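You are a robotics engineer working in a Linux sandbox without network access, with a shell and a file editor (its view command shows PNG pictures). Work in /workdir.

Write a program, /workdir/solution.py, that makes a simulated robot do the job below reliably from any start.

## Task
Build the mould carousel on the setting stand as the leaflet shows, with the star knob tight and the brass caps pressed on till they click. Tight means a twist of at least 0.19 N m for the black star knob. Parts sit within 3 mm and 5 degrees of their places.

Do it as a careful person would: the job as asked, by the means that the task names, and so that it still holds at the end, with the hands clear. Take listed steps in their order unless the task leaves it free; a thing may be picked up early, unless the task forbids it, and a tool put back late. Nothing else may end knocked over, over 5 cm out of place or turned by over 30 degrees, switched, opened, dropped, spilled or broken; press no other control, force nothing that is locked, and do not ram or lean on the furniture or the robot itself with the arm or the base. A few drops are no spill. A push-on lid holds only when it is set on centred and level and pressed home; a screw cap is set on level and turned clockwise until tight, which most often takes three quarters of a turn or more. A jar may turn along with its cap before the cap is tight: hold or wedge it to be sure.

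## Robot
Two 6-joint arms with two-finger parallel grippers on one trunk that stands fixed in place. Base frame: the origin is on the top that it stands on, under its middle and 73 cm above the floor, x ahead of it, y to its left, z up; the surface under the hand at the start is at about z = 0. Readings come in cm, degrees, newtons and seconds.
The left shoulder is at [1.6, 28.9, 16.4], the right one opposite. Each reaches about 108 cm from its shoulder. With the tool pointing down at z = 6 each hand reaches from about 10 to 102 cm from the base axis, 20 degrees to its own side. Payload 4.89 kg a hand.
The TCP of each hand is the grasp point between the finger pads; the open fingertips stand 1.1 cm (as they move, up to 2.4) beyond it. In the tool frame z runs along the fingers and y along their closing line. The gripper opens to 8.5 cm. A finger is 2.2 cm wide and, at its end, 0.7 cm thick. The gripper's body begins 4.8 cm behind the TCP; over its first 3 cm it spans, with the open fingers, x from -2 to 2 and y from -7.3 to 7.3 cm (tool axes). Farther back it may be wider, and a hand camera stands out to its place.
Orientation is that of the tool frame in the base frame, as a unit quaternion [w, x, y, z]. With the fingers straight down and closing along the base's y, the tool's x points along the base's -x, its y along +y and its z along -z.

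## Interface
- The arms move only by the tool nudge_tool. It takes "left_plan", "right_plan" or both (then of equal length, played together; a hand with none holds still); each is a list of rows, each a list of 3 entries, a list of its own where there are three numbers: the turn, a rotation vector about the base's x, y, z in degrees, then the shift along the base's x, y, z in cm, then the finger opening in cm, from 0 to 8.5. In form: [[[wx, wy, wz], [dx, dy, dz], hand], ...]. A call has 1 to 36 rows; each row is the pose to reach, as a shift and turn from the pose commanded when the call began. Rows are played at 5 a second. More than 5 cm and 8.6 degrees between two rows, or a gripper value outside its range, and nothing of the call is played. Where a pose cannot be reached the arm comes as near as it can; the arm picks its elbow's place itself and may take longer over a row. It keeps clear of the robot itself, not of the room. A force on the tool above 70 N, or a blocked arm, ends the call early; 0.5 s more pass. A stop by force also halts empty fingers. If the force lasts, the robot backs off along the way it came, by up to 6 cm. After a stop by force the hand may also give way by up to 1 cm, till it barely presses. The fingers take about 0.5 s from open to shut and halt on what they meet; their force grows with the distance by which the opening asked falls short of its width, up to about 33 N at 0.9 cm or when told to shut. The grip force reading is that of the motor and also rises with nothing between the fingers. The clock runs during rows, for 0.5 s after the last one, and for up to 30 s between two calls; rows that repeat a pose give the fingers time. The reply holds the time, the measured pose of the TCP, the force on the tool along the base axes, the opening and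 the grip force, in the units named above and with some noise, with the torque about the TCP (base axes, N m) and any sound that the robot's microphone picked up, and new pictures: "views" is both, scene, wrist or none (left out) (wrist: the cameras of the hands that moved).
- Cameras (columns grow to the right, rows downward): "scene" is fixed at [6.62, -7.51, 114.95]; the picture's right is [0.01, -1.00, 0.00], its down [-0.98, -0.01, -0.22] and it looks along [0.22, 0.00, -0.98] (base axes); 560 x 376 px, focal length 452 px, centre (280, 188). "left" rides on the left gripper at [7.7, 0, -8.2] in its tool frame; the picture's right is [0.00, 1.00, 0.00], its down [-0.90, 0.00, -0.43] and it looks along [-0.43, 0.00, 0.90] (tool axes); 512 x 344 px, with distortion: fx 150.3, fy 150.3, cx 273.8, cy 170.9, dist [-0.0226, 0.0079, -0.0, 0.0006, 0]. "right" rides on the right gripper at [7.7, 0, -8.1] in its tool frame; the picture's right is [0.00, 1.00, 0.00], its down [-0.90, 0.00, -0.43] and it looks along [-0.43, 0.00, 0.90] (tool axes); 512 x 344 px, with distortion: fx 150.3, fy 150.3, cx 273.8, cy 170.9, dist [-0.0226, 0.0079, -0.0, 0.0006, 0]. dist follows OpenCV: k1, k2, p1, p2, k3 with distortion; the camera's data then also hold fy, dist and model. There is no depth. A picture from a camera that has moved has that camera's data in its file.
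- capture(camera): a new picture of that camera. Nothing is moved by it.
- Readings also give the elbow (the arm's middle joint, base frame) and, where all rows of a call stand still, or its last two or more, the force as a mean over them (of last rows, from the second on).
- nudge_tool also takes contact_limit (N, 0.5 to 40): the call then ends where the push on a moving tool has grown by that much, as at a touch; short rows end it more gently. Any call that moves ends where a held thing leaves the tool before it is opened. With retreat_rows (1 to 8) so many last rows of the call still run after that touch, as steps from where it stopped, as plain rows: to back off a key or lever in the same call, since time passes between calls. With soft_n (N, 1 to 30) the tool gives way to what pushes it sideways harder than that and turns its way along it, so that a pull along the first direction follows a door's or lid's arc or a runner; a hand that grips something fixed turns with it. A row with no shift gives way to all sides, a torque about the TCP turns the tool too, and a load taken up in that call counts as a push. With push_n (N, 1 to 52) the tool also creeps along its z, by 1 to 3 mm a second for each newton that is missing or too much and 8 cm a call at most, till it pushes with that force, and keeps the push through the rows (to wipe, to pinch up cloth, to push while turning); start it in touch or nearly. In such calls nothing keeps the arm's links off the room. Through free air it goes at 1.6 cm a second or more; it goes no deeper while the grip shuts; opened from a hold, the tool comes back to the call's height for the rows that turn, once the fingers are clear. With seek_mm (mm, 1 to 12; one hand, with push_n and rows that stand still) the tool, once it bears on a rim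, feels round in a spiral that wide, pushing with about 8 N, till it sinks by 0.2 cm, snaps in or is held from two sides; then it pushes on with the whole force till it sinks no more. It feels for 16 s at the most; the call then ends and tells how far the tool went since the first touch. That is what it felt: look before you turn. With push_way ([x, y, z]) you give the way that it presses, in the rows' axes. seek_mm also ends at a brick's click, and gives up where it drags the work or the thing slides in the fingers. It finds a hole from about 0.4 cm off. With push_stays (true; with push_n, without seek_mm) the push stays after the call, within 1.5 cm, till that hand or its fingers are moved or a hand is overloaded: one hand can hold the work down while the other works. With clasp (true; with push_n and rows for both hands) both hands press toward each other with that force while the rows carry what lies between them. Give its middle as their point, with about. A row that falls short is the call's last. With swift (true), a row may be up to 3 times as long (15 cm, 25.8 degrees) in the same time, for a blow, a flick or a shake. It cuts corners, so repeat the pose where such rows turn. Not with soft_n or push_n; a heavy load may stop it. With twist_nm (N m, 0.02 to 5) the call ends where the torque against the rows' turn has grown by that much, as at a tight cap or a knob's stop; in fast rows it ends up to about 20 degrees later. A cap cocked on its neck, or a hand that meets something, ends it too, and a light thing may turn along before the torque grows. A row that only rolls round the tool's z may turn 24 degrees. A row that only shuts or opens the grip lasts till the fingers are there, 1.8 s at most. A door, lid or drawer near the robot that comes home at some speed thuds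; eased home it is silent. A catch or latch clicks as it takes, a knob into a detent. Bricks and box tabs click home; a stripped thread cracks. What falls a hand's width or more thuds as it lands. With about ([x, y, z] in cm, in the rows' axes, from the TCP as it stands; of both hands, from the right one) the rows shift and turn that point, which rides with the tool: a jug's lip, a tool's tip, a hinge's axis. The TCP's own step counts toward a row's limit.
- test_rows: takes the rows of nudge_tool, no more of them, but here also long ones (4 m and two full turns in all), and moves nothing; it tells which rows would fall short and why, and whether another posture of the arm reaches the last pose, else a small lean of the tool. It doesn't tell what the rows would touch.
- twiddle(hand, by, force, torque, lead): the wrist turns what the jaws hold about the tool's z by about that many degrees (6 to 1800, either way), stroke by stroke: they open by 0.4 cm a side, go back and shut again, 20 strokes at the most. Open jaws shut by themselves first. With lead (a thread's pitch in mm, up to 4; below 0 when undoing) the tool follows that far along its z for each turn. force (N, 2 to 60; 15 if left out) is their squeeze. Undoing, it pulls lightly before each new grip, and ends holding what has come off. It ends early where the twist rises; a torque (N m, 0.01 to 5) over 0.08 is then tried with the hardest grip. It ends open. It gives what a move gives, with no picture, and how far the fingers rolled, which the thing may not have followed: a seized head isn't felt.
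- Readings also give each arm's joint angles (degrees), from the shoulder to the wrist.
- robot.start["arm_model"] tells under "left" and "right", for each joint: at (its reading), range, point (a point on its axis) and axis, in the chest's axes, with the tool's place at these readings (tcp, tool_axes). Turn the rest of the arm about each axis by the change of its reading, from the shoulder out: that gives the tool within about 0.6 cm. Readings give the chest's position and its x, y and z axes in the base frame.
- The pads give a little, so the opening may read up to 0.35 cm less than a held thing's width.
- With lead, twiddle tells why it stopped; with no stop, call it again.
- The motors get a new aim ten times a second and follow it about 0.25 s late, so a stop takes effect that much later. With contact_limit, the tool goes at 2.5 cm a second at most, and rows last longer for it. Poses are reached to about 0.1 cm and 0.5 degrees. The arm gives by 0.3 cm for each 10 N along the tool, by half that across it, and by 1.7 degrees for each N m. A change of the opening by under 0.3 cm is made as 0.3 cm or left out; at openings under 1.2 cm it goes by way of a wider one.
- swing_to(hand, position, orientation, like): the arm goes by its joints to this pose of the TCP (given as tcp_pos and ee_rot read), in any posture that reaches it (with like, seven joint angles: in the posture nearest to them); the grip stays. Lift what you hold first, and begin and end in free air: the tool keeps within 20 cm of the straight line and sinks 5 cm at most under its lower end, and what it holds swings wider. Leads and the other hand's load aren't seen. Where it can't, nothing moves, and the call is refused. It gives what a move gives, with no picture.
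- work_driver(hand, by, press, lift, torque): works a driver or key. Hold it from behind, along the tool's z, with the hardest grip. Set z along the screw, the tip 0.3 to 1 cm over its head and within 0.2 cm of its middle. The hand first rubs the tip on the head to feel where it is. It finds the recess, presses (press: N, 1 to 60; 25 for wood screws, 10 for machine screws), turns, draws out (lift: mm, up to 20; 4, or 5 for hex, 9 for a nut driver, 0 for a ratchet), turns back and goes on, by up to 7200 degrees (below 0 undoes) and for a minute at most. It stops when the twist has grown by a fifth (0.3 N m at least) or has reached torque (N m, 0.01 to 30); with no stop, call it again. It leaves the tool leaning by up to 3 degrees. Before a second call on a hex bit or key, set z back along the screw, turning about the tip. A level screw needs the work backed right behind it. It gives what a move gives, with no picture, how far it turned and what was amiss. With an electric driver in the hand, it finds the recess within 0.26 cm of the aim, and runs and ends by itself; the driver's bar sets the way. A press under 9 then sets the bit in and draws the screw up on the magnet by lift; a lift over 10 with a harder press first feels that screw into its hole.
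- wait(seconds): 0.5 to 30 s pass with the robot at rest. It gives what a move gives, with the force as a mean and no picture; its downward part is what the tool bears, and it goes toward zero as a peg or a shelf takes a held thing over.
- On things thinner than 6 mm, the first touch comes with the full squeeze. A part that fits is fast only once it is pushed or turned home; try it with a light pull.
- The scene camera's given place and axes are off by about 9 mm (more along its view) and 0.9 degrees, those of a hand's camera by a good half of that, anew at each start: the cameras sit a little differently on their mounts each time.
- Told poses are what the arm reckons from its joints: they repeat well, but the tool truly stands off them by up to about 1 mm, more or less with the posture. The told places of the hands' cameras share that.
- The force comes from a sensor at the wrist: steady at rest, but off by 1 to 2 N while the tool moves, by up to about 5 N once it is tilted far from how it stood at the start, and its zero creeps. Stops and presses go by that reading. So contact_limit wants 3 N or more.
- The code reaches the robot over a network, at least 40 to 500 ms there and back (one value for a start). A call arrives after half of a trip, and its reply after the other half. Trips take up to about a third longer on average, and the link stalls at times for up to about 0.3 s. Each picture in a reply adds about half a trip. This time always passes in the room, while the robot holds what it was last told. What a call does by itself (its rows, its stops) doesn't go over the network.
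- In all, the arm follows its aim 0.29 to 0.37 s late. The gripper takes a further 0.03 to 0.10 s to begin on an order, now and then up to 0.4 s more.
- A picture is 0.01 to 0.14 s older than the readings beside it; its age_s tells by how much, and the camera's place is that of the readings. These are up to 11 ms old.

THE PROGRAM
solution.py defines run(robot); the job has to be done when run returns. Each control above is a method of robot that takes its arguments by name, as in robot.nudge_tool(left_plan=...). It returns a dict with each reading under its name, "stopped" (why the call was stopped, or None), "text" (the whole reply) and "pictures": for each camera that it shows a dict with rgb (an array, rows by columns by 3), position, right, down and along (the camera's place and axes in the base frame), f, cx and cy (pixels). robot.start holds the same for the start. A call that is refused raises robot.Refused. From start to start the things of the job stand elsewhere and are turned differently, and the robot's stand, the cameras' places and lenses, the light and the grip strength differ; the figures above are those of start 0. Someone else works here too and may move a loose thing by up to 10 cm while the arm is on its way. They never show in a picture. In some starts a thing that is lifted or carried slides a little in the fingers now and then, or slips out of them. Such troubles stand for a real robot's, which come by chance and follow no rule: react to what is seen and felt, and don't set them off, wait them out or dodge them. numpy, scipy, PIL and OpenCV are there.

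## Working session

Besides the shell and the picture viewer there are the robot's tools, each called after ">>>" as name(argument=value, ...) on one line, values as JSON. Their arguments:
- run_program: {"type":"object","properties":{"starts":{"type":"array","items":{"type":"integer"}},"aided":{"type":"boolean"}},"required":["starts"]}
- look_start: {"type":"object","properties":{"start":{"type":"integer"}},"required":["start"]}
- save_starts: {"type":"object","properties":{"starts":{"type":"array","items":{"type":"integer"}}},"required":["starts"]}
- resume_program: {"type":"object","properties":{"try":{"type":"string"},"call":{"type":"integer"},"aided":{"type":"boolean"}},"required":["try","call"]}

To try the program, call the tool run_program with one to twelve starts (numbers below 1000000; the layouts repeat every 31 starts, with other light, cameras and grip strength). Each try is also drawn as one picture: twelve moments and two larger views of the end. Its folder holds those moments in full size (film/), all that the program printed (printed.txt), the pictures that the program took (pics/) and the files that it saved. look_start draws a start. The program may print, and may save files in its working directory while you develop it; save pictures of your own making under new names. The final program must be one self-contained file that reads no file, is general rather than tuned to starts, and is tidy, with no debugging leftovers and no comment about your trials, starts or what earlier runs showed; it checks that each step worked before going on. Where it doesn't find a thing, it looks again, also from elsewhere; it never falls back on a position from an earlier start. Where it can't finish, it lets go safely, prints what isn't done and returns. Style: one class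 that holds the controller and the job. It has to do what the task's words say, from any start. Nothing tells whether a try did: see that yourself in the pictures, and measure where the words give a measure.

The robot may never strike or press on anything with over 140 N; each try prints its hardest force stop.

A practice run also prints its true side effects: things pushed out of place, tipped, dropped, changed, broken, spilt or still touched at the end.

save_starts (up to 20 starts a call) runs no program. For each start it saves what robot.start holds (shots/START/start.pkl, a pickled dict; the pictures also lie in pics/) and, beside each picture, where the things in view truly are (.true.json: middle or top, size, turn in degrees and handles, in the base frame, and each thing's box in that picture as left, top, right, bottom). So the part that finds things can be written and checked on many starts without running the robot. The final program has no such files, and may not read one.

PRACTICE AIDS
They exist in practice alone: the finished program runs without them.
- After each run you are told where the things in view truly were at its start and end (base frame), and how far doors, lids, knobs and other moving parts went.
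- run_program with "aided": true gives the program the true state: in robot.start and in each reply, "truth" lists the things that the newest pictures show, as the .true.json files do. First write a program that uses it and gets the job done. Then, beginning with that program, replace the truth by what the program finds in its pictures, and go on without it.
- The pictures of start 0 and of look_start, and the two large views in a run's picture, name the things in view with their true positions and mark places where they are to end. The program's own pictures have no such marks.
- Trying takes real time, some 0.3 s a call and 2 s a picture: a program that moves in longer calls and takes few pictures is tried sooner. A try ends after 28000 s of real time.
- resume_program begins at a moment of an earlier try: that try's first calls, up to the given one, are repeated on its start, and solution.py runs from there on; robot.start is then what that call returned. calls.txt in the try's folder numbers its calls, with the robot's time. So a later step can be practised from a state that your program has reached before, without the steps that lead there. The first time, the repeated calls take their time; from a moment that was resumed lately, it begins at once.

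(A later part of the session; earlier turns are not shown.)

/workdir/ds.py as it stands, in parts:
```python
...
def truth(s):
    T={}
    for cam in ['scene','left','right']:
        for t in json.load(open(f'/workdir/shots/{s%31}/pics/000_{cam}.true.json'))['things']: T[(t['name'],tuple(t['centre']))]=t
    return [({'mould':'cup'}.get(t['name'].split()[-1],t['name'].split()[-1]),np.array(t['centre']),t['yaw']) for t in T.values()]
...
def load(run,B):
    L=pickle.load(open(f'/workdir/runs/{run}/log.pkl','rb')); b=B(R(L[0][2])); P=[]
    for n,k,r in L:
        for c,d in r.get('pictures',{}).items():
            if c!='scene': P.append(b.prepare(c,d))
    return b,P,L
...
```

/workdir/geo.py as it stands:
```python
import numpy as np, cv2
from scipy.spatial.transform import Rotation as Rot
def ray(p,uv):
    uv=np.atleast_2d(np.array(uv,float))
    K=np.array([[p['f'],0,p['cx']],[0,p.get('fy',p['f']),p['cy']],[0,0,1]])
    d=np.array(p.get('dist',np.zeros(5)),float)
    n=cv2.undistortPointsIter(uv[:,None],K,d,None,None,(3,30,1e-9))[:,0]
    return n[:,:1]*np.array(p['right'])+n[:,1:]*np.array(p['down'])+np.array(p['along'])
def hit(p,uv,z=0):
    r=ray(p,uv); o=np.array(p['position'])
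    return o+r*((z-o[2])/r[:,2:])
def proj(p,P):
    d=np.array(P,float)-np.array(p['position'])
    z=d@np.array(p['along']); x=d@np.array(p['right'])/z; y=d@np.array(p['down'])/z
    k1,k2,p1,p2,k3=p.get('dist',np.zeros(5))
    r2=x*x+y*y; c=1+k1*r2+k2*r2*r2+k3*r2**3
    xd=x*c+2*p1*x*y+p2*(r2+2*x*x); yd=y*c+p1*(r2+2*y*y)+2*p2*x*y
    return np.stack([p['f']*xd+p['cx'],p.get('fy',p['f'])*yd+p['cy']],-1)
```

```bash
cd /workdir && cat src/c_kin.py src/d_move.py
```

```text
    # ------------------------------------------------------------------ geometry

    @staticmethod
    def turn(rotation_vector):
        return Rotation.from_rotvec(rotation_vector, degrees=True).as_matrix()

    @staticmethod
    def turn_between(before, after):
        return Rotation.from_matrix(after @ before.T).as_rotvec(degrees=True)

    @staticmethod
    def heading(degrees):
        """Level unit vectors in these directions."""
        angle = np.radians(degrees)
        return np.stack([np.cos(angle), np.sin(angle), 0 * angle], -1)

    @staticmethod
    def tool(yaw, pitch=0.0):
        """Tool axes: fingers down, the camera looking toward yaw, leant about the closing line."""
        angles = np.stack(np.broadcast_arrays(yaw, pitch), -1)
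        return Rotation.from_euler("ZY", angles, degrees=True).as_matrix() * [-1, 1, -1]

    @staticmethod
    def fingertip(opening):
        """How far the fingertips stand beyond the TCP at this opening."""
        return np.sqrt(5.75 ** 2 - (opening / 2 - 0.55) ** 2) - 3.3

    @staticmethod
    def arm_shape(hand, joints):
        """TCP, tool axes and covering spheres (x, y, z, r) of an arm for rows of joint angles."""
        pan, lift, elbow_bend, pitch, yaw, roll = np.atleast_2d(joints).T[..., None]
        ahead = np.hstack([np.cos(pan), np.sin(pan), 0 * pan])
        inward = np.cross(UP, ahead)

        def leaning(angle):
            return np.sin(angle) * ahead + np.cos(angle) * UP

        shoulder = SHOULDER + 0 * ahead
        elbow = shoulder + UPPER_ARM * leaning(lift)
        wrist = elbow + FOREARM * leaning(lift + elbow_bend)
        droop = lift + elbow_bend - pitch
        link = leaning(droop + np.pi / 2)
        z = np.cos(yaw) * inward - np.sin(yaw) * leaning(droop)
        x = -np.cos(roll) * link - np.sin(roll) * np.cross(z, link)
        knee = wrist + WRIST_OFFSET * inward
        head = knee + WRIST_LINK * link
        capsules = [(shoulder - 14 * UP, shoulder - 13 * UP, 7.6, 1),
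                    (shoulder - 7 * UP, shoulder + 2 * UP, 6.2, 3),
                    (shoulder + 7 * inward, shoulder + 15.8 * inward, 6.2, 3),
                    (shoulder + 13.8 * inward, elbow + 13.8 * inward, 5.3, 11),
                    (elbow + 2.7 * inward, elbow + 14.7 * inward, 5.8, 3),
                    (elbow + 0.7 * inward, wrist + 0.7 * inward, 4.3, 11),
                    (wrist - 1.3 * inward, wrist + 12.7 * inward, 4.4, 4),
                    (knee - link, head + link, 4.4, 4),
                    (head - 2 * z, head + 11 * z, 4.4, 5)]
        centres = np.concatenate([a[:, None] + np.linspace(0, 1, n)[:, None] * (b - a)[:, None]
                                  for a, b, _, n in capsules], 1) * MIRROR[hand]
        radii = np.concatenate([[r] * n for _, _, r, n in capsules])
        spheres = np.dstack([centres, np.broadcast_to(radii, centres.shape[:2])])
        tcp, x, z = (v * MIRROR[hand] for v in (head + TOOL_LENGTH * z, x, z))
        return tcp, np.stack([x, np.cross(z, x), z], 2), spheres

    @staticmethod
    def joints_for(hand, tcp, axes):
        """Joint angles for rows of poses; a row is NaN where the pose is out of reach."""
        x, z = (np.reshape(axes, (-1, 3, 3))[:, :, k] * MIRROR[hand] for k in (0, 2))
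        head = np.atleast_2d(tcp) * MIRROR[hand] - TOOL_LENGTH * z - SHOULDER

        def dot(a, b):
            return (a * b).sum(1)

        with np.errstate(invalid="ignore"):
            pan = np.arctan2(head[:, 1], head[:, 0]) - np.arcsin(WRIST_OFFSET / np.hypot(*head.T[:2]))
            ahead = np.stack([np.cos(pan), np.sin(pan), 0 * pan], 1)
            yaw = np.arccos(dot(z, np.cross(UP, ahead)))
            droop = np.arctan2(-dot(z, ahead), -z[:, 2])
            link = np.cos(droop)[:, None] * ahead - np.sin(droop)[:, None] * UP
            out, high = dot(head - WRIST_LINK * link, ahead), (head - WRIST_LINK * link)[:, 2]
            bend = np.arccos((out ** 2 + high ** 2 - UPPER_ARM ** 2 - FOREARM ** 2)
                             / (2 * UPPER_ARM * FOREARM))
            lift = np.arctan2(out, high) - np.arctan2(FOREARM * np.sin(bend),
                                                      UPPER_ARM + FOREARM * np.cos(bend))
            roll = np.arctan2(-dot(x, np.cross(z, link)), -dot(x, link))
        joints = np.stack([pan, lift, bend, lift + bend - droop, yaw, roll], 1)
        joints[~((joints > JOINT_RANGE[:, 0]) & (joints < JOINT_RANGE[:, 1])).all(1)] = np.nan
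        return joints

    @classmethod
    def hand_spheres(cls, opening):
        """Spheres (x, y, z, r) in the tool frame that cover the gripper and its camera."""
        tip, half = cls.fingertip(opening), opening / 2
        side = [(x, half + 0.38, tip - h, 0.45) for x in (-0.7, 0, 0.7) for h in (0.4, 1.1, 1.8)]
        side += [(x, half + y, tip - h, r) for x in (-0.55, 0.55)
                 for y, h, r in ((0.7, 2.7, 0.85), (1.1, 3.8, 1.0), (2.2, 5.1, 1.1))]
        side += [(0, 5.6, -6.6, 1.7), (0, 5.6, -8.8, 1.7), (0, half / 2 + 1.2, -6.2, 2.0)]
        middle = [(0, 0, -6.8, 2.0), (0, 0, -10.2, 4.0), (8.2, 0, -9.3, 3.1), (5, 0, -12.5, 2.3)]
        return np.vstack([side, np.array(side) * [1, -1, 1, 1], middle])

    # ------------------------------------------------------------------ keeping clear

    def room_distance(self, points):
        """Distance of points to the walls and the leaflet."""
        distance = np.minimum(self.back_wall - points[..., 0], points[..., 1] - self.side_wall)
        if self.leaflet is None:
            return distance
        local = (points - self.leaflet.place) @ self.turn(self.leaflet.yaw * UP)
        slope = np.radians(LEAFLET_SLOPE)
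        beyond = np.stack([local[..., 2] * np.cos(slope) - local[..., 0] * np.sin(slope),
                           np.abs(local[..., 1]) - LEAFLET_WIDTH / 2], -1)
        above = local[..., 2] - LEAFLET_LENGTH * np.sin(slope)
        beyond[..., 0] = np.maximum(beyond[..., 0], above)
        outside = np.linalg.norm(np.maximum(beyond, 0), axis=-1)
        return np.minimum(distance, outside + np.minimum(beyond.max(-1), 0) + 0.3)

    def things_distance(self, points, ignore=()):
        """Distance of points to what stands on the table; before the survey, to all it might be."""
        if self.clutter is None:
            return points[..., 2] - UNSURVEYED_HEIGHT
        distance = np.minimum(self.clutter.query(points, distance_upper_bound=12)[0], 12) - 0.7
        for x, y, radius, top in self.posts(ignore):
            aside = np.hypot(points[..., 0] - x, points[..., 1] - y) - radius
            above = points[..., 2] - top
            gap = np.hypot(np.maximum(aside, 0), np.maximum(above, 0))
            distance = np.minimum(distance, gap + np.minimum(np.maximum(aside, above), 0))
        return distance

    def clearance(self, hand, joints, opening, ignore=(), load=None, other=PARKED):
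        """Room to spare, beyond the least margins, for rows of joint angles (-99: out of reach)."""
        joints = np.atleast_2d(joints)
        result = np.full(len(joints), -99.0)
        reached = np.isfinite(joints).all(1)
        if not reached.any():
            return result
        tcp, axes, arm = self.arm_shape(hand, joints[reached])

        def placed(spheres, origin, frame):
            centres = origin[:, None] + np.einsum("nij,kj->nki", frame, spheres[:, :3])
            return np.dstack([centres, np.broadcast_to(spheres[:, 3], centres.shape[:2])])

        def apart(a, b):
            between = np.linalg.norm(a[:, :, None, :3] - b[:, None, :, :3], axis=-1)
            return (between - a[:, :, None, 3] - b[:, None, :, 3]).min((1, 2))

        shape = self.hand_spheres(opening)
        gripper = placed(shape if load is None else np.vstack([shape, load]), tcp, axes)
        other_tcp, other_axes, other_arm = self.arm_shape(self.other(hand), other)
        neighbour = np.hstack([other_arm, placed(self.hand_spheres(8.5), other_tcp, other_axes), MAST[None]])
        moving, front = np.hstack([arm[:, 4:], gripper]), np.hstack([arm[:, 32:], gripper])
        solid = gripper[:, :len(shape)]
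        bulky = solid[:, shape[:, 3] > 1]
        result[reached] = np.min([
            (self.room_distance(moving[..., :3]) - moving[..., 3]).min(1) - WALL_MARGIN,
            (self.things_distance(front[..., :3], ignore) - front[..., 3]).min(1) - THING_MARGIN,
            (bulky[..., 2] - bulky[..., 3]).min(1) - THING_MARGIN,
            apart(moving, neighbour) - ROBOT_MARGIN,
            apart(front[:, 4:], arm[:, :18]) - OWN_MARGIN,
            apart(solid, arm[:, 21:33]) - OWN_MARGIN], 0)
        return result

    def route(self, hand, goal):
        """Joint waypoints of a free way to the goal, by a lazily checked roadmap."""
        start = self.joints(hand)
        load = self.load_spheres(hand)

        def room(joints):
            return self.clearance(hand, joints, self.opening[hand], load=load,
                                  other=self.joints(self.other(hand)))

        tcp, axes, _ = self.arm_shape(hand, [start, goal])
        lifts = np.array([2, 5, 9, 14, 20, 30])[:, None] * UP
        nodes = [self.joints_for(hand, tcp[k] + lifts, axes[k]) for k in (0, 1)]
        for k in (0, 1):
            spread = self.random.normal(0, 1, (40, 3)) * self.random.uniform(2, 14, (40, 1))
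            spread[:, 2] = np.abs(spread[:, 2])
            nodes.append(self.joints_for(hand, tcp[k] + spread, axes[k]))
        between = start + self.random.uniform(0, 1, (30, 1)) * (goal - start)
        between[:, :3] += self.random.normal(0, 0.35, (30, 3))
        between[:, 3] = between[:, 1] + between[:, 2]
        inside = ((between > JOINT_RANGE[:, 0]) & (between < JOINT_RANGE[:, 1])).all(1)
        nodes = np.vstack([start, goal, *nodes, between[inside]])
        spare = np.minimum(room(nodes), TRAVEL_MARGIN)
        keep = (spare > min(spare[:2].min(), TRAVEL_MARGIN - 0.01)) | (np.arange(len(nodes)) < 2)
        nodes, spare = nodes[keep], spare[keep]
        places = self.arm_shape(hand, nodes)[0]
        cost = (np.linalg.norm(places[:, None] - places, axis=2) + 3
                + np.linalg.norm((nodes[:, None] - nodes) * [20, 20, 20, 10, 10, 5], axis=2))
        checked = set()
        for _ in range(400):
            before = shortest_path(cost, indices=0, return_predecessors=True)[1]
            if before[1] < 0:
                break
            way = [1]
            while way[-1]:
                way.append(before[way[-1]])
            for a, b in zip(way, way[1:]):
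                if (a, b) in checked:
                    continue
                share = np.linspace(0, 1, int(cost[a, b] / 2) + 4)
                gone = np.linalg.norm(places[a] - places[b]) * share
                need = np.minimum(np.minimum(spare[a] + 0.2 * gone, spare[b] + 0.2 * gone[::-1]),
                                  TRAVEL_MARGIN if min(a, b) > 1 else max(spare[a], spare[b]))
                if (room(nodes[a] + share[:, None] * (nodes[b] - nodes[a])) < need - 0.25).any():
                    cost[a, b] = cost[b, a] = np.inf
                    break
                checked.add((a, b))
            else:
                return nodes[way[::-1]]
        raise Setback(f"no free way for the {hand} arm")

    # ------------------------------------------------------------------ moving

    @staticmethod
    def other(hand):
        return HANDS[1 - HANDS.index(hand)]

    def pose(self, hand):
        w, x, y, z = self.readings[hand + "_ee_rot"]
        return np.array(self.readings[hand + "_tcp_pos"]), Rotation.from_quat([x, y, z, w]).as_matrix()

    def joints(self, hand):
        return np.radians(np.delete(self.readings[hand + "_joint angles"], 2))

    def play(self, hand, rows, **options):
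        """Plays rows of (turn, shift) with the hand's present opening."""
        plan = [[[float(v) for v in turn], [float(v) for v in shift], float(self.opening[hand])]
                for turn, shift in rows]
        self.readings = self.robot.nudge_tool(**{hand + "_plan": plan}, views="none", **options)
        return self.readings

    def slide(self, hand, shift, turn=(0, 0, 0), step=4.0, rest=1, **options):
        """Moves straight by this shift and turn, in rows no longer than step."""
        count = int(np.ceil(max(np.linalg.norm(shift) / step, np.linalg.norm(turn) / 8, 1)))
        count = min(count, 36 - rest)
        shares = np.minimum(np.arange(1, count + rest + 1) / count, 1)
        return self.play(hand, [(np.multiply(turn, s), np.multiply(shift, s)) for s in shares], **options)

    def go(self, hand, tcp, axes, within=0.25, step=4.0):
        """Moves straight to a pose near by and corrects until it is reached."""
        for _ in range(4):
            now, now_axes = self.pose(hand)
            shift, turn = tcp - now, self.turn_between(now_axes, axes)
            if np.linalg.norm(shift) < within and np.linalg.norm(turn) < 0.2 + 3 * within:
                return
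            if self.slide(hand, shift, turn, step)["stopped"]:
                raise Setback(self.readings["stopped"])
        if np.linalg.norm(tcp - self.pose(hand)[0]) > 0.3:
            raise Setback(f"the {hand} hand fell short of its pose")

    def follow(self, hand, waypoints):
        """Drives along joint waypoints, in as few calls as the row limits allow."""
        poses = []
        for a, b in zip(waypoints, waypoints[1:]):
            tcp, axes, _ = self.arm_shape(hand, np.linspace(a, b, 30))
            stride = np.linalg.norm(np.diff(tcp, axis=0), axis=1).max() / 4.4
            swing = max(np.linalg.norm(self.turn_between(*pair)) for pair in zip(axes, axes[1:])) / 7.8
            count = int(29 * max(stride, swing)) + 1
            shares = np.minimum(np.arange(1, count + 2) / count, 1)
            poses += zip(*self.arm_shape(hand, a + shares[:, None] * (b - a))[:2])
        while poses:
            now, now_axes = self.pose(hand)
            rows = []
            while poses and len(rows) < 36 and (not rows or np.linalg.norm(rows[-1][0]) < 150):
                tcp, axes = poses.pop(0)
                rows.append((self.turn_between(now_axes, axes), tcp - now))
            if self.play(hand, rows)["stopped"]:
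                raise Setback(self.readings["stopped"])
            now, now_axes = self.pose(hand)
            if np.linalg.norm(tcp - now) > 0.55 or np.linalg.norm(self.turn_between(now_axes, axes)) > 2:
                raise Setback(f"the {hand} arm fell short on its way")

    def park(self, hand):
        if np.abs(self.joints(hand) - PARKED)[:5].max() > 0.05:
            self.follow(hand, self.route(hand, np.append(PARKED[:5], self.joints(hand)[5] / 2)))

    def travel(self, hand, tcp, axes):
        """Goes to a pose by a free way, with the other arm parked."""
        goal = self.joints_for(hand, tcp, axes)[0]
        if not np.isfinite(goal).all():
            raise Setback(f"a pose is out of the {hand} arm's reach")
        self.park(self.other(hand))
        self.follow(hand, self.route(hand, goal))

    def set_fingers(self, hand, opening):
        self.opening[hand] = float(np.clip(opening, 0, 8.5))
        self.slide(hand, (0, 0, 0))

    def go_and_look(self, hand, target, yaw, height):
        """Brings the camera over a spot, as near to the wanted view as it can get; takes a picture."""
        yaws = yaw + np.arange(-180, 180, 20.0)
        offsets = np.vstack([np.zeros(3)] + [r * self.heading(np.arange(0, 360, 45.0)) for r in (5, 10, 17, 26)])
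        yaws, offsets = np.repeat(yaws, len(offsets)), np.tile(offsets, (len(yaws), 1))
        order = np.argsort(np.linalg.norm(offsets, axis=1) + 0.15 * np.abs(yaws - yaw))
        places = np.append(target[:2], height) + offsets
        for some in np.array_split(order, 12):
            joints = self.joints_for(hand, places[some], self.tool(yaws[some]))
            free = some[self.clearance(hand, joints, self.opening[hand]) > 1]
            if len(free):
                self.travel(hand, places[free[0]], self.tool(yaws[free[0]]))
                return self.take_picture(hand)
        return None
```

```bash
cd /workdir && cat src/e_pic.py src/f_see.py
```

```text
    # ------------------------------------------------------------------ pictures

    def take_picture(self, hand):
        return self.prepare(hand, self.robot.capture(camera=hand)["pictures"][hand])

    def prepare(self, camera, data):
        """Wraps a picture with its lens data and its colours measured against the table's."""
        left, _, right = np.linalg.svd(np.stack([data["right"], data["down"], data["along"]], 1))
        picture = SimpleNamespace(
            camera=camera, rgb=data["rgb"], told_place=np.array(data["position"], float),
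            told_axes=left @ right, focal=np.array([data["f"], data.get("fy", data["f"])]),
            centre=np.array([data["cx"], data["cy"]]) - 0.5, dist=np.array(data.get("dist", np.zeros(5)), float))
        level = np.log(cv2.GaussianBlur(picture.rgb.astype(np.float32), (0, 0), 1.0) + 4)
        green, blue = level[..., 1] - (level[..., 0] + level[..., 2]) / 2, level[..., 2] - level[..., 0]
        lit = level[..., 1] > np.log(28)
        if camera not in self.table_tint:
            counts, greens, blues = np.histogram2d(green[lit], blue[lit], (60, 70), ((-0.2, 0.4), (-0.5, 0.9)))
            counts = ndimage.gaussian_filter(counts, 1)
            peaks = np.argwhere((counts == ndimage.maximum_filter(counts, 5)) & (counts > 6e-4 * lit.sum()))
            self.table_tint[camera] = greens[peaks[-1, 0]] + 0.005, blues[peaks[-1, 1]] + 0.01
        picture.green, picture.blue = green - self.table_tint[camera][0], blue - self.table_tint[camera][1]
        picture.table = ((np.abs(picture.green) < 0.055) & (np.abs(picture.blue) < 0.11)
                         & (level[..., 1] > np.log(18)))
        picture.tone = np.sqrt(cv2.GaussianBlur(picture.rgb.astype(np.float32), (0, 0), 0.5) + 1)
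        picture.clear = self.past_fingers(picture, self.readings[camera + "_gripper_width"])
        return picture

    def past_fingers(self, picture, opening):
        """The pixels that the gripper does not cover."""
        covered = np.ones(picture.rgb.shape[:2], np.uint8)
        covered[3:-3, 3:-3] = 0
        tip, half = self.fingertip(opening), opening / 2
        blocks = [(1.3, half - 0.2, half + 1.3, tip + 0.3, tip - 3.8),
                  (1.6, half + 0.3, half + 3.4, tip - 3.3, -6), (2.0, 0, 7.3, -4.0, -6)]
        lean = self.turn([0, -25.5, 0]) @ [[0, -1, 0], [1, 0, 0], [0, 0, 1]]
        mount = self.mount[picture.camera]
        lens = SimpleNamespace(**{**vars(picture), "told_place": LENS, "told_axes": lean})
        for deep, inner, outer, front, back in blocks:
            for side in (-1, 1):
                corners = np.array([[x, side * y, z] for x in (-deep, deep)
                                    for y in (inner, outer) for z in (front, back)])
                pixels = self.project(lens, corners, mount)
                cv2.fillConvexPoly(covered, cv2.convexHull(pixels[pixels[:, 0] > -999].astype(np.int32)), 1)
        return covered == 0

    def camera_pose(self, picture, mount=None):
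        mount = self.mount[picture.camera] if mount is None else mount
        return picture.told_place + picture.told_axes @ mount[:3], picture.told_axes @ self.turn(mount[3:])

    def project(self, picture, points, mount=None):
        """Pixels (column, row) of points; far off the picture for points beside or behind the lens."""
        place, axes = self.camera_pose(picture, mount)
        local = (points - place) @ axes
        depth = np.maximum(local[..., 2], 0.3 * np.linalg.norm(local, axis=-1) + 1e-6)
        x, y = local[..., 0] / depth, local[..., 1] / depth
        k1, k2, p1, p2, k3 = picture.dist
        r2 = x * x + y * y
        gain = 1 + r2 * (k1 + r2 * (k2 + r2 * k3))
        bent = np.stack([x * gain + 2 * p1 * x * y + p2 * (r2 + 2 * x * x),
                         y * gain + 2 * p2 * x * y + p1 * (r2 + 2 * y * y)], -1)
        return np.where((depth == local[..., 2])[..., None], bent * picture.focal + picture.centre, -999)

    def back_project(self, picture, pixels, height):
        """The points at this height that these pixels show."""
        place, axes = self.camera_pose(picture)
        flat = ((np.reshape(pixels, (-1, 1, 2)) - picture.centre) / picture.focal).astype(float)
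        flat = cv2.undistortPoints(flat, np.eye(3), picture.dist)[:, 0]
        rays = np.column_stack([flat, np.ones(len(flat))]) @ axes.T
        return place + rays * (height - place[2]) / np.minimum(rays[:, 2:], -1e-3)

    @staticmethod
    def sample(image, pixels, outside=0.0):
        """The image's values at these pixels."""
        flat = np.reshape(pixels, (-1, 2)).astype(np.float32)
        padded = np.resize(flat, (len(flat) // 1024 + 1, 1024, 2))
        values = cv2.remap(np.asarray(image, np.float32), padded, None, cv2.INTER_LINEAR,
                           borderValue=(outside,) * 4)
        return values.reshape(-1, *image.shape[2:])[:len(flat)].reshape(pixels.shape[:-1] + image.shape[2:])

    def find_walls(self, pictures):
        """The walls stand at the far and the right edge of the table."""
        xs, ys = np.arange(0, 110, 0.25), np.arange(-130, 20, 0.25)
        ground = np.stack(np.broadcast_arrays(xs[:, None], ys, 0), -1)
        seen = np.zeros(ground.shape[:2], bool)
        for picture in pictures:
            table = ndimage.binary_opening(picture.table, np.ones((5, 5)))
            place = self.camera_pose(picture)[0]
            near = np.linalg.norm(ground[..., :2] - place[:2], axis=-1) < 1.3 * place[2]
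            seen |= near & (self.sample(table, self.project(picture, ground)) > 0.5)
        regions = ndimage.label(seen)[0]
        seen = regions == 1 + np.bincount(regions.ravel())[1:].argmax()
        self.back_wall = xs[np.flatnonzero(seen.sum(1) > 30)[-1]]
        self.side_wall = ys[np.flatnonzero(seen.sum(0) > 60)[0]]

    # ------------------------------------------------------------------ outlines

    @classmethod
    def outline(cls, kind):
        """Points, tangents (anticlockwise from above) and roles of a thing's edges, in its own frame."""
        def loop(radius, z, role, count, centre=np.zeros(3), dip=0.0):
            angles = np.arange(count) * 360 / count + np.array([[0], [0.01]])
            radii = radius - dip * (1 - np.cos(np.radians(6 * angles))) / 2
            here, onward = centre + z * UP + radii[..., None] * cls.heading(angles)
            return here, onward - here, np.full(count, role)

        def polygon(corners, role, count):
            shares = np.linspace(0.04, 0.96, count)[:, None]
            sides = list(zip(corners, np.roll(corners, -1, 0)))
            return (np.vstack([a + shares * (b - a) for a, b in sides]),
                    np.repeat([b - a for a, b in sides], count, 0), np.full(4 * count, role))

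        part = PARTS.get(kind)
        if kind == "leaflet":
            slope = np.radians(LEAFLET_SLOPE)
            rise = LEAFLET_LENGTH * np.array([np.cos(slope), 0, np.sin(slope)])
            half = np.array([0, LEAFLET_WIDTH / 2, 0])
            loops = [polygon(np.array([half, -half, rise - half, rise + half]), MARK, 30)]
        elif kind == "stand":
            corners = part.foot * cls.heading(np.arange(45, 360, 90.0))
            loops = [polygon(corners + part.height * UP, TOP_EDGE, 14), polygon(corners, BOTTOM_EDGE, 7),
                     loop(DISC_RADIUS, DISC_TOP, MARK, 48)]
        elif kind == "plate":
            loops = [loop(part.top, part.height, TOP_EDGE, 72), loop(part.foot, 0, BOTTOM_EDGE, 24),
                     loop(0.95, HUB_HEIGHT, MARK, 16)]
            loops += [loop(0.33, part.height, MARK, 8, INDEX_CIRCLE * cls.heading(a)) for a in FIFTHS + 36]
        elif kind == "knob":
            loops = [loop(part.top, KNOB_RIM, TOP_EDGE, 72, dip=KNOB_DIP),
                     loop(part.foot, KNOB_UNDERSIDE, BOTTOM_EDGE, 72, dip=KNOB_DIP)]
        else:
            loops = [loop(part.top, CAP_RIM if kind == "cap" else part.height, TOP_EDGE, 48),
                     loop(part.foot, 0, BOTTOM_EDGE, 32)]
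            if part.bore:
                loops.append(loop(part.bore, part.height, MARK, 24 if part.bore > 0.5 else 12))
        points, tangents, roles = (np.concatenate(column) for column in zip(*loops))
        return points, tangents / np.linalg.norm(tangents, axis=1, keepdims=True), roles

    def trace(self, picture, kind, place, axes):
        """The visible edges of a thing at this pose: own points, pixels, outward normals, silhouette."""
        own, tangents, roles = self.outline(kind)
        points = place + own @ axes.T
        pixels = self.project(picture, points)
        along = self.project(picture, points + 0.01 * tangents @ axes.T) - pixels
        normals = along[:, ::-1] * [-1, 1] / (np.linalg.norm(along, axis=1, keepdims=True) + 1e-9)
        part = PARTS.get(kind)
        flare = (part.foot - part.top) / part.height if kind == "cup" else 0.0
        outward = (np.cross(tangents, UP) + flare * UP) @ axes.T
        facing = (outward * (self.camera_pose(picture)[0] - points)).sum(1) > 0
        shown = (self.sample(picture.clear, pixels) > 0.5) & (facing | (roles != BOTTOM_EDGE))
        silhouette = np.where(facing, roles == BOTTOM_EDGE, roles == TOP_EDGE)
        return SimpleNamespace(own=own[shown], pixels=pixels[shown], normals=normals[shown],
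                               silhouette=silhouette[shown], roles=roles[shown],
                               share=shown.sum() / (facing | (roles != BOTTOM_EDGE)).sum())

    def edge_strength(self, picture, pixels, normals, reach=0.7):
        """How sharply the colour changes across these edge points, from 0 to 1."""
        inner, outer = (self.sample(picture.tone, pixels + side * reach * normals) for side in (-1, 1))
        step = np.linalg.norm(inner - outer, axis=-1)
        return step / (step + 2.0)

    def fit(self, pictures, kind, place, axes, moves):
        """The pose near the given one whose outline lies best on the pictures' edges.

        Each row of moves is a shift and a turn: the largest change that is tried in that way.
        """
        moves = np.array(moves, float)
        ticks = {1: 21, 2: 11, 3: 9, 4: 7}[len(moves)]
        grid = np.stack(np.meshgrid(*[np.linspace(-1, 1, ticks)] * len(moves)), -1).reshape(-1, len(moves))
        for _ in range(9):
            changes = grid @ moves
            places, frames = place + changes[:, :3], self.turn(changes[:, 3:]) @ axes
            score, widest = -1e-6 * np.abs(grid).sum(1), 0.0
            for picture in pictures:
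                edges = self.trace(picture, kind, place, axes)
                if len(edges.own) < 8:
                    continue
                pixels = self.project(picture, places[:, None] + edges.own @ frames.transpose(0, 2, 1))
                across = np.abs(((pixels - edges.pixels) * edges.normals).sum(-1))
                stride = np.median(across.max(0)) / (ticks - 1)
                score += self.edge_strength(picture, pixels, edges.normals, np.clip(stride, 0.7, 6)).sum(1)
                widest = max(widest, stride)
            place, axes = places[score.argmax()], frames[score.argmax()]
            if widest < 0.04:
                break
            moves *= 2.8 / (ticks - 1)
        return place, axes

    def fit_standing(self, pictures, kind, place, yaw, span, swing=0.0):
        """Place and yaw of an upright thing, searched within span and swing."""
        moves = [[span, 0, 0, 0, 0, 0], [0, span, 0, 0, 0, 0]] + ([[0, 0, 0, 0, 0, swing]] if swing else [])
        place, axes = self.fit(pictures, kind, place, self.turn(yaw * UP), moves)
        return place, np.degrees(np.arctan2(axes[1, 0], axes[0, 0]))

    @staticmethod
    def coloured(picture, kind):
        low_green, high_green, low_blue, high_blue = PARTS[kind].colour
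        return ((picture.green > low_green) & (picture.green < high_green)
                & (picture.blue > low_blue) & (picture.blue < high_blue))

    def looks_like(self, picture, kind, place, yaw):
        """Whether the picture shows a thing of this kind standing here on the bare table."""
        part, axes = PARTS[kind], self.turn(yaw * UP)
        edges = self.trace(picture, kind, place, axes)
        if edges.share < 0.8:
            return False
        pixels, normals = edges.pixels[edges.silhouette], edges.normals[edges.silhouette]
        colour = self.coloured(picture, kind)
        band = max(2.8, 0.3 * picture.focal[0] / np.linalg.norm(place - self.camera_pose(picture)[0]))
        face = place + part.height * UP + (part.top + part.bore) / 2 * self.heading(np.arange(0, 360, 20.0))
        face = self.project(picture, face)
        middle = self.project(picture, place + part.height * UP + 0.1 * self.heading(FIFTHS))
        bright = picture.tone.mean(2)
        hole = np.log(np.median(self.sample(bright, face)) / self.sample(bright, middle).mean())
        shade = np.log(np.median(self.sample(bright, pixels - 1.5 * normals))
                       / np.median(self.sample(bright, pixels + 2 * band * normals)))
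        inside = min(self.sample(colour, face).mean(), self.sample(colour, pixels - 1.5 * normals).mean() + 0.2)
        outside = self.sample(picture.table, pixels + band * normals).mean()
        spill = self.sample(colour, pixels + band * normals).mean()
        sharp = np.median(self.edge_strength(picture, pixels, normals))
        self.why = (inside, outside, spill, sharp, hole, shade)
        special = {"ring": hole > 0.04, "cup": hole > 0.04, "sleeve": hole > 0.04,
                   "washer": self.sample(colour, middle).mean() < 0.6 or hole > 0.08,
                   "knob": shade < -0.08 and hole < 0.08, "plate": shade > 0.05, "stand": shade < 0.05}
        return inside > 0.7 and outside > 0.55 and spill < 0.3 and sharp > 0.17 and special.get(kind, True)

    def spot(self, picture, kinds):
        """The things of these kinds that the picture shows standing on the table."""
        lens, cell = self.camera_pose(picture)[0], 0.25
        reach = min(1.35 * lens[2] + 4, 52)
        xs = np.arange(max(lens[0] - reach, -8), min(lens[0] + reach, self.back_wall + 3), cell)
        ys = np.arange(max(lens[1] - reach, self.side_wall - 3), lens[1] + reach, cell)
        found = []
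        for kind in kinds:
            part = PARTS[kind]
            ground = np.stack(np.broadcast_arrays(xs[:, None], ys, 0.65 * part.height), -1)
            colour = self.sample(self.coloured(picture, kind) & picture.clear, self.project(picture, ground))
            radius = part.top + 0.7 if kind == "stand" else (part.foot + part.top) / 2
            half = int((radius + 1.2) / cell)
            away = cell * np.hypot(*np.mgrid[-half:half + 1, -half:half + 1])
            body = (away < 0.9 * radius) & (away > max(part.bore if part.height < 2 else 0, radius - 2.5))
            around = (away > radius + 0.4) & (away < radius + 1.2)
            response = cv2.filter2D(colour, -1, body / body.sum() - around / around.sum(),
                                    borderType=cv2.BORDER_CONSTANT)
            peaks = (response == ndimage.maximum_filter(response, 15)) & (response > 0.4)
            for place in ground[peaks] * [1, 1, 0]:
                if np.linalg.norm(place[:2] - lens[:2]) > reach - 4 or self.hidden(picture, place, kind):
                    continue
                place, yaw = self.settle(picture, kind, place)
                if self.looks_like(picture, kind, place, yaw) and not any(
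                        thing.kind == kind and np.linalg.norm(thing.place - place) < 2 for thing in found):
                    found.append(SimpleNamespace(kind=kind, place=place, yaw=yaw, picture=picture,
                                                 distance=np.linalg.norm(place - lens)))
        return found

    def settle(self, picture, kind, place):
        """Place and yaw of a thing that the picture shows about here."""
        span = 0.5 + 0.15 * PARTS[kind].height
        if kind == "plate":
            place = self.fit_standing([picture], kind, place, 0.0, 1.5)[0]
        if kind not in ("plate", "knob", "stand"):
            return self.fit_standing([picture], kind, place, 0.0, span)
        period = {"plate": 72, "knob": 60, "stand": 90}[kind]
        if kind == "plate":
            axes = self.fit([picture], kind, place, np.eye(3), [[0, 0, 0, 0, 0, period / 2]])[1]
            return self.fit_standing([picture], kind, place, np.degrees(np.arctan2(axes[1, 0], axes[0, 0])), 0.2, 3)
        return self.fit_standing([picture], kind, place, 0.0, span + 0.6 * (kind == "stand"), period / 2)

    def hidden(self, picture, place, kind):
        """Whether the leaflet or the carousel is between the camera and this place."""
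        lens = self.camera_pose(picture)[0]
        sight = np.linspace(place + PARTS[kind].height * UP, lens, 40)
        if self.leaflet is not None and (self.room_distance(sight) < 0).any():
            return True
        if self.stand is None:
            return False
        built = any(thing.kind == "plate" for thing in self.fitted)
        aside = np.linalg.norm(sight[:, :2] - self.stand.place[:2], axis=1)
        return bool(((aside < (8.5 if built else 4.5)) & (sight[:, 2] < (12 if built else 5))).any())
```

```bash
cd /workdir && cat e3.py dev_tail.py mk.sh ds.py t_det.py fake.py
```

```text
    def load_spheres(self, hand): return None
    def posts(self, ignore): return []
def run(robot):
    robot=_Log(robot); b=CarouselBuilder(robot)
    try:
        b.find_walls([b.prepare(h,robot.start['pictures'][h]) for h in HANDS]); w=b.side_wall
        print(b.back_wall,w)
        for hand,x,y,yaw in [('right',22,20,-90),('right',42,18,0),('right',58,20,-30),('right',35,42,90),('right',22,45,170),
            ('left',50,88,0),('left',30,85,90),('left',25,60,180),('left',45,55,-60),('left',25,-28-w,-140)]:
            if b.go_and_look(hand,[x,w+y],yaw,32) is None: print('no view',hand,x,y)
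        for hand in HANDS:
            b.park(b.other(hand))
            b.clutter=cKDTree([[x,w+y,z] for x in range(52,74,2) for y in range(28,130,2) for z in range(0,int(min(27,(x-51)*1.73)),2)])
            for yaw in (0,-120,120): b.go_and_look(hand,[35,w+54],yaw,19)
    except Setback as e: print(e,b.readings['text'][-300:])
    finally: robot.save()

class _Log:
    def __init__(s, robot):
        s._r = robot; s.start = robot.start; s.Refused = robot.Refused; s.log = [('start', {}, robot.start)]
    def __getattr__(s, n):
        f = getattr(s._r, n)
        def call(**k):
            r = f(**k); s.log.append((n, k, r)); return r
        return call
    def save(s):
        import pickle; pickle.dump(s.log, open('log.pkl', 'wb'))
#!/bin/bash
cat src/*.py "$@" > solution.py
import pickle,json,glob,numpy as np,cv2
def truth(s):
    T={}
    for cam in ['scene','left','right']:
        for t in json.load(open(f'/workdir/shots/{s%31}/pics/000_{cam}.true.json'))['things']: T[(t['name'],tuple(t['centre']))]=t
    return [({'mould':'cup'}.get(t['name'].split()[-1],t['name'].split()[-1]),np.array(t['centre']),t['yaw']) for t in T.values()]
class R:
    def __init__(s,st): s.start=st
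def load(run,B):
    L=pickle.load(open(f'/workdir/runs/{run}/log.pkl','rb')); b=B(R(L[0][2])); P=[]
    for n,k,r in L:
        for c,d in r.get('pictures',{}).items():
            if c!='scene': P.append(b.prepare(c,d))
    return b,P,L
def sheet(ims,cols,name='tmp/a.png',k=1):
    ims=[cv2.resize(i,None,fx=k,fy=k,interpolation=cv2.INTER_AREA if k<1 else cv2.INTER_CUBIC) for i in ims]; ims+=[ims[0]*0]*(-len(ims)%cols)
    cv2.imwrite(name,np.vstack([np.hstack(ims[i:i+cols]) for i in range(0,len(ims),cols)])[...,::-1])
from ds import *
import solution as S, sys, time
B=S.CarouselBuilder
for run in sys.argv[1:]:
    b,P,L=load(run,B); b.find_walls(P[:2]); ims=[]; t=time.time()
    for i,p in enumerate(P):
        im=p.rgb.copy(); im[~p.clear]//=2; im[~p.clear,2]+=60
        for f in b.spot(p,S.PARTS):
            e=b.trace(p,f.kind,f.place,b.turn(f.yaw*S.UP))
            for u in e.pixels: im[int(u[1]+.5),int(u[0]+.5)]=(255,0,255)
            cv2.putText(im,f.kind[:3],tuple(map(int,e.pixels.max(0)-[8,-8])),0,.4,(255,255,0))
        ims.append(im[:270])
    print(time.time()-t)
    sheet(ims[2:14],3)
# kinematic stand-in for checking plans offline
import pickle,numpy as np,copy
from scipy.spatial.transform import Rotation as Rot
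class Fake:
    class Refused(Exception): pass
    def __init__(s,start,B):
        s.start=pickle.load(open(f'shots/{start}/start.pkl','rb')); s.st=dict(s.start); s.B=B; s.n=0
    def nudge_tool(s,views=None,**k):
        for h in('left','right'):
            if h+'_plan' in k:
                rows=k[h+'_plan']; assert len(rows)<=36; s.n+=len(rows)
                q=s.st[h+'_ee_rot']; R0=Rot.from_quat([q[1],q[2],q[3],q[0]]); p0=np.array(s.st[h+'_tcp_pos']); pl,Rl=p0,R0
                for w,d,g in rows:
                    p=p0+d; R=Rot.from_rotvec(w,degrees=True)*R0
                    assert np.linalg.norm(p-pl)<=5 and np.degrees((R*Rl.inv()).magnitude())<=8.6,(p-pl,np.degrees((R*Rl.inv()).magnitude())); pl,Rl=p,R
                j=np.degrees(s.B.joints_for(h,p,R.as_matrix())[0]); assert np.isfinite(j).all()
                q=R.as_quat(); s.st=dict(s.st); s.st.update({h+'_tcp_pos':p.tolist(),h+'_ee_rot':[q[3],q[0],q[1],q[2]],h+'_joint angles':np.insert(j,2,0).tolist()})
        return s.st
    def capture(s,camera): return s.start
```

View /workdir/start0/pics/000_scene.png

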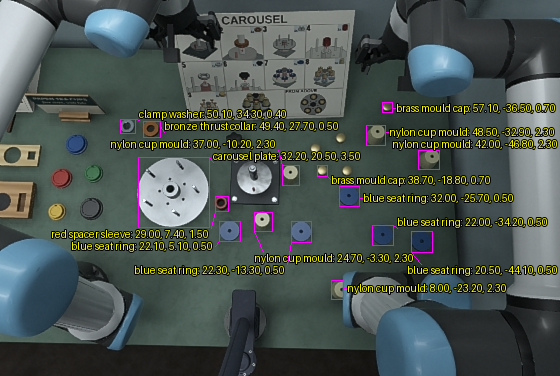

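```bash
cd /workdir && ./mk.sh && python t_det.py 005_start17 && ls runs runs/005_start17 runs/004_start0 && python - <<'E'
import ds
for t in ds.truth(17): print(t)
E
```

```text
34.8356032371521
runs:
003_start0
004_start0
005_start13
005_start17
005_start2
005_start20

runs/004_start0:
calls.txt
film
film.png
log.pkl
pics
printed.txt
solution.py

runs/005_start17:
calls.txt
film
film.png
log.pkl
pics
printed.txt
solution.py
('collar', array([45. , 31.5,  0.5]), -154.0)
('plate', array([28.9, 26.3,  3.5]), 97.0)
('sleeve', array([44.4, 10.4,  1.5]), 43.0)
('washer', array([59.7, 38.4,  0.4]), -94.0)
('ring', array([ 34.1, -28.6,   0.5]), -107.0)
('cup', array([ 43.3, -24.7,   2.3]), -11.0)
('ring', array([ 23.7, -21.2,   0.5]), 115.0)
('cup', array([ 54.1, -26.6,   2.3]), -177.0)
('ring', array([25.9, -8.5,  0.5]), -115.0)
('cup', array([ 19.7, -35.8,   2.3]), 141.0)
('ring', array([ 33.1, -18.9,   0.5]), 47.0)
('cup', array([46.2, -7.5,  2.3]), 0.0)
('ring', array([ 52.7, -33.2,   0.5]), 93.0)
('cup', array([ 37.9, -44.8,   2.3]), 93.0)
('cap', array([ 64.8, -25.6,   0.7]), 171.0)
('cap', array([ 43. , -17.3,   0.7]), -25.0)
```

View /workdir/tmp/a.png

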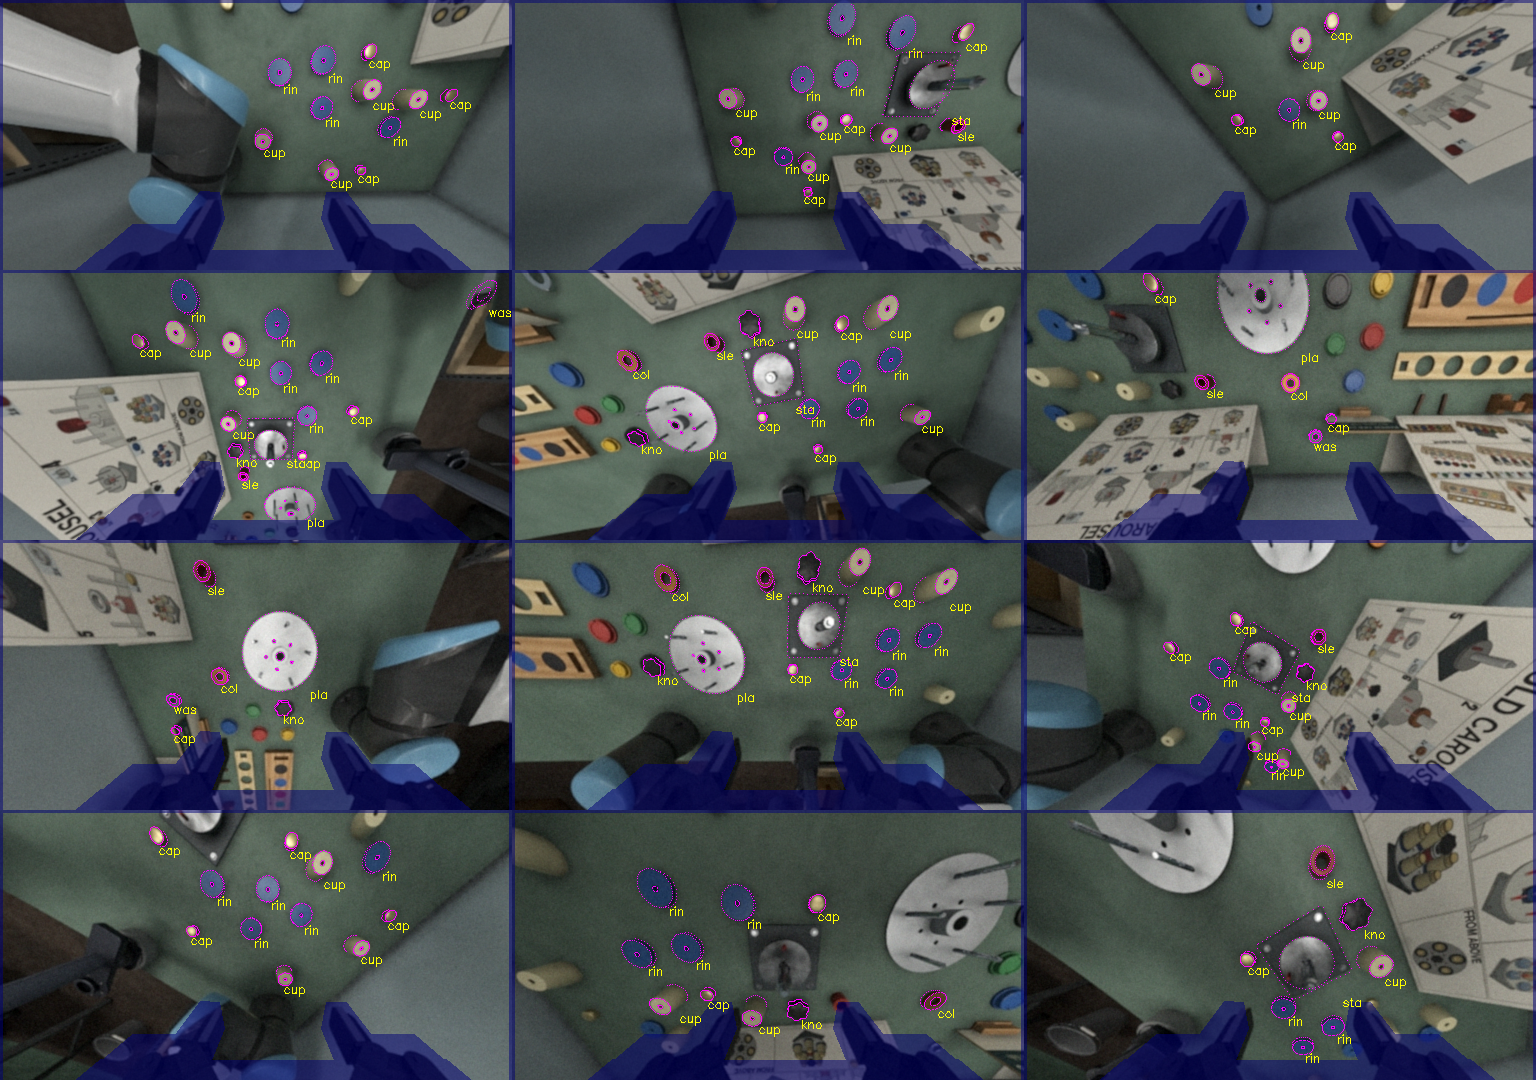

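```bash
cd /workdir && cat ba.py | head -80; cat t_ba2.py; python - <<'E'
from ds import *
import solution as S
b,P,L=load('004_start0',S.CarouselBuilder)
for i,p in enumerate(P): print(i,p.camera,p.told_place.round(1),p.told_axes[:,2].round(2))
E
```

```text
import pickle,sys
from geo import *
from scipy.optimize import least_squares
def load(runs,cam='left'):
    P=[]
    for run in runs:
        for n,k,r in pickle.load(open(f'runs/{run}/log.pkl','rb')):
            if n=='capture' and cam in r['pictures']: P.append(r['pictures'][cam])
    for p in P: p['img']=np.sqrt(p['rgb'].astype(np.float32))
    return P
def adj(p,m):
    A=np.stack([p['right'],p['down'],p['along']],1); u,_,v=np.linalg.svd(A); A=u@v
    B=A@Rot.from_rotvec(np.radians(m[3:6])).as_matrix()
    q=dict(p,position=p['position']+A@m[:3],right=B[:,0],down=B[:,1],along=B[:,2])
    if len(m)>6: q.update(f=p['f']+m[6],fy=p['fy']+m[7],cx=p['cx']+m[8],cy=p['cy']+m[9],dist=p['dist']+np.array([m[10],m[11],0,0,0]))
    return q
def circ(c,r,a): return np.array(c)+r*np.stack([np.cos(a),np.sin(a),0*a],-1)
def search(p,uv,n,rng):
    t=np.arange(-rng-1,rng+1.01,.25); tang=np.stack([-n[:,1],n[:,0]],1); prof=0
    for o in (-.7,0,.7):
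        S=(uv[:,None]+t[None,:,None]*n[:,None]+o*tang[:,None]).astype(np.float32)
        prof=prof+cv2.remap(p['img'],S[...,0],S[...,1],cv2.INTER_CUBIC)/3
    g=np.linalg.norm(prof[:,4:]-prof[:,:-4],axis=2); t=t[2:-2]
    k=g.argmax(1); ok=(k>0)&(k<len(t)-1); k=np.clip(k,1,len(t)-2); i=np.arange(len(k))
    a,b,c=g[i,k-1],g[i,k],g[i,k+1]
    off=t[k]+.25*.5*(a-c)/np.minimum(a-2*b+c,-1e-6)
    ok&=(b>.6)&(uv[:,0]>6)&(uv[:,0]<505)&(uv[:,1]>6)&(uv[:,1]<300)&~((uv[:,1]>190)&(abs(abs(uv[:,0]-280)-75-(uv[:,1]-195)*.7)<25+(uv[:,1]-190)*.8))
    return uv+off[:,None]*n,ok
def run(P,par,free,curves,m,rngs,nm=6):
    for rng in rngs:
        obs=[]
        for ip,p in enumerate(P):
            q=adj(p,m)
            for name,f,far in curves:
                a=np.linspace(0,2*np.pi,40,endpoint=False); X=f(par,a); d=X-q['position']
                if ((d@q['along'])/np.linalg.norm(d,axis=1)).min()<.4: continue
                uv=proj(q,X); T=proj(q,f(par,a+1e-3))-uv; L=np.linalg.norm(T,axis=1,keepdims=True); T/=L
                n=np.stack([T[:,1],-T[:,0]],1); e,ok=search(p,uv,n,min(rng,max(1,L.mean()*700)))
                if far:
                    out=np.cross(f(par,a+1e-3)-X,[0,0,1]); ok&=(out*d).sum(1)>0
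                ok&=(np.arange(40)%max(1,int(1.2/(L.mean()*157)))==0)
                if ok.sum()>3: obs.append((ip,name,f,a[ok],e[ok],n[ok]))
        def res(v,split=False):
            mm=np.r_[v[:nm],m[nm:]]; pr=dict(par,**dict(zip(free,v[nm:]))); Q=[adj(p,mm) for p in P]
            R=[((proj(Q[ip],f(pr,a))-e)*n).sum(1) for ip,name,f,a,e,n in obs]
            return R if split else np.concatenate(R)
        s=least_squares(res,np.r_[m[:nm],[par[k] for k in free]],loss='cauchy',f_scale=max(.25,rng/6),max_nfev=15,x_scale='jac')
        m=np.r_[s.x[:nm],m[nm:]]; par=dict(par,**dict(zip(free,s.x[nm:])))
        print(rng,len(s.fun),np.median(abs(s.fun)).round(3),m.round(3))
    R=res(s.x,True)
    print({n:round(float(np.median(abs(np.concatenate([r for r,o in zip(R,obs) if o[1]==n]or[[0]])))),2) for n in dict.fromkeys(c[0] for c in curves)})
    print({k:round(float(par[k]),3) for k in free})
    return par,m
def C(x,y,z,r): return lambda p,a:circ([p[x],p[y],p[z]],p[r],a)
from ba import *
P=load(['004_start0'])+load(['003_start0'])[12:]
par,m=pickle.load(open('tmp/ba0.pkl','rb'))
par.update(bx=34.5,by=-.7,bs=6.4,bz=.6,bt=0,dr=4.3,dz=4.,hr=1.8,hz=3.5,hh=1.,iR=3.2,ir=.33,it=0,wR=5.1,wz=.8,wr=.6)
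def sq(p,a):
    k=np.floor(a/(np.pi/2)+1e-6); u=((a/(np.pi/2)-k)*2-.9)*.85; t=k*np.pi/2+p['bt']
    return np.stack([p['bx']+p['bs']*(np.cos(t)-u*np.sin(t)),p['by']+p['bs']*(np.sin(t)+u*np.cos(t)),p['bz']+0*a],-1)
def hole(k): return lambda p,a:circ([p['px']+p['iR']*np.cos(p['it']+k*2*np.pi/5),p['py']+p['iR']*np.sin(p['it']+k*2*np.pi/5),p['pz']],p['ir'],a)
q=adj(P[23],m); print(hit(q,np.array([(1312,333),(1218,362),(1188,446),(1254,469)])/3-.33,.6)-[32.2,20.47,0])
print('pin feet',hit(q,np.array([(1272,262),(1128,407),(1180,521),(1330,480),(1410,320)])/3-.33,.6)-[32.2,20.47,0])
print('square',hit(q,np.array([(689,347),(962,345),(937,577),(716,581)])/3-.33,.6))
for z in (3,3.5,4): print('disc',hit(q,np.array([(827,402),(729,490),(925,490)])/3-.33,z).round(2).tolist(),hit(q,np.array([(827,440)])/3-.33,z))
d=hit(q,np.array([(1218,362)])/3-.33,.6)[0]-[32.2,20.47,0]; par['it']=np.arctan2(d[1],d[0]); par['iR']=np.hypot(*d[:2])
cur=[('sq',sq,True),('disc',C('bx','by','dz','dr'),False),('hub',C('px','py','hz','hr'),False),('hh',C('px','py','hz','hh'),False)]+[('ih',hole(k),False) for k in range(5)]
par,m=run(P,par,'bx by bs bz bt dr dz hr hz hh iR ir it'.split(),cur,m,(4,3,2,1.5),0)
pickle.dump((par,m),open('tmp/ba1.pkl','wb'))
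0 right [ 40.8 -28.2  46.9] [ 0.43 -0.   -0.9 ]
1 left [47.2 11.6 43. ] [ 0.43 -0.   -0.9 ]
2 left [37.3 25.1 40.1] [ 0.43 -0.   -0.9 ]
3 left [37.3  0.  40.1] [ 0.43 -0.   -0.9 ]
4 left [ 35.4 -15.6  40.1] [ 0.38 -0.21 -0.9 ]
5 left [ 35.3 -15.4  40.1] [ 0.38 -0.22 -0.9 ]
6 left [43.9 15.5 40.1] [-0.   -0.43 -0.9 ]
7 left [52.2 -1.2 25.1] [-0.21 -0.38 -0.9 ]
8 left [41.8 -4.2 25.1] [ 0.37 -0.21 -0.9 ]
9 left [ 44.7 -14.7  25.1] [ 0.21  0.37 -0.9 ]
10 left [ 54.3 -13.   25.1] [-0.32  0.29 -0.9 ]
11 left [ 41.5 -13.5  22.5] [ 0.7   0.32 -0.64]
12 left [42.8  1.4 22.4] [ 0.32 -0.7  -0.64]
13 left [42.9 -2.1 26.1] [ 0.32 -0.29 -0.9 ]
14 left [51.4 19.1 20.1] [-0.29 -0.32 -0.9 ]
15 left [40.5 18.4 20.1] [ 0.32 -0.29 -0.9 ]
16 left [41.   7.6 20.1] [ 0.29  0.32 -0.9 ]
17 left [51.9  8.1 20.1] [-0.32  0.29 -0.9 ]
18 left [57.9 15.  25.2] [ 0.33  0.29 -0.9 ]
19 left [42.4 34.1 13.9] [ 0.43  0.02 -0.9 ]
20 left [37.4  4.7 15.9] [ 0.43  0.02 -0.9 ]
21 left [ 29.9 -19.   13.9] [ 0.43  0.02 -0.9 ]
22 left [ 14.7 -13.5  13.9] [ 0.43  0.02 -0.9 ]
23 left [17.1 -3.6 19. ] [ 0.43  0.02 -0.9 ]
24 left [19.3  7.7 17. ] [ 0.43  0.02 -0.9 ]
```

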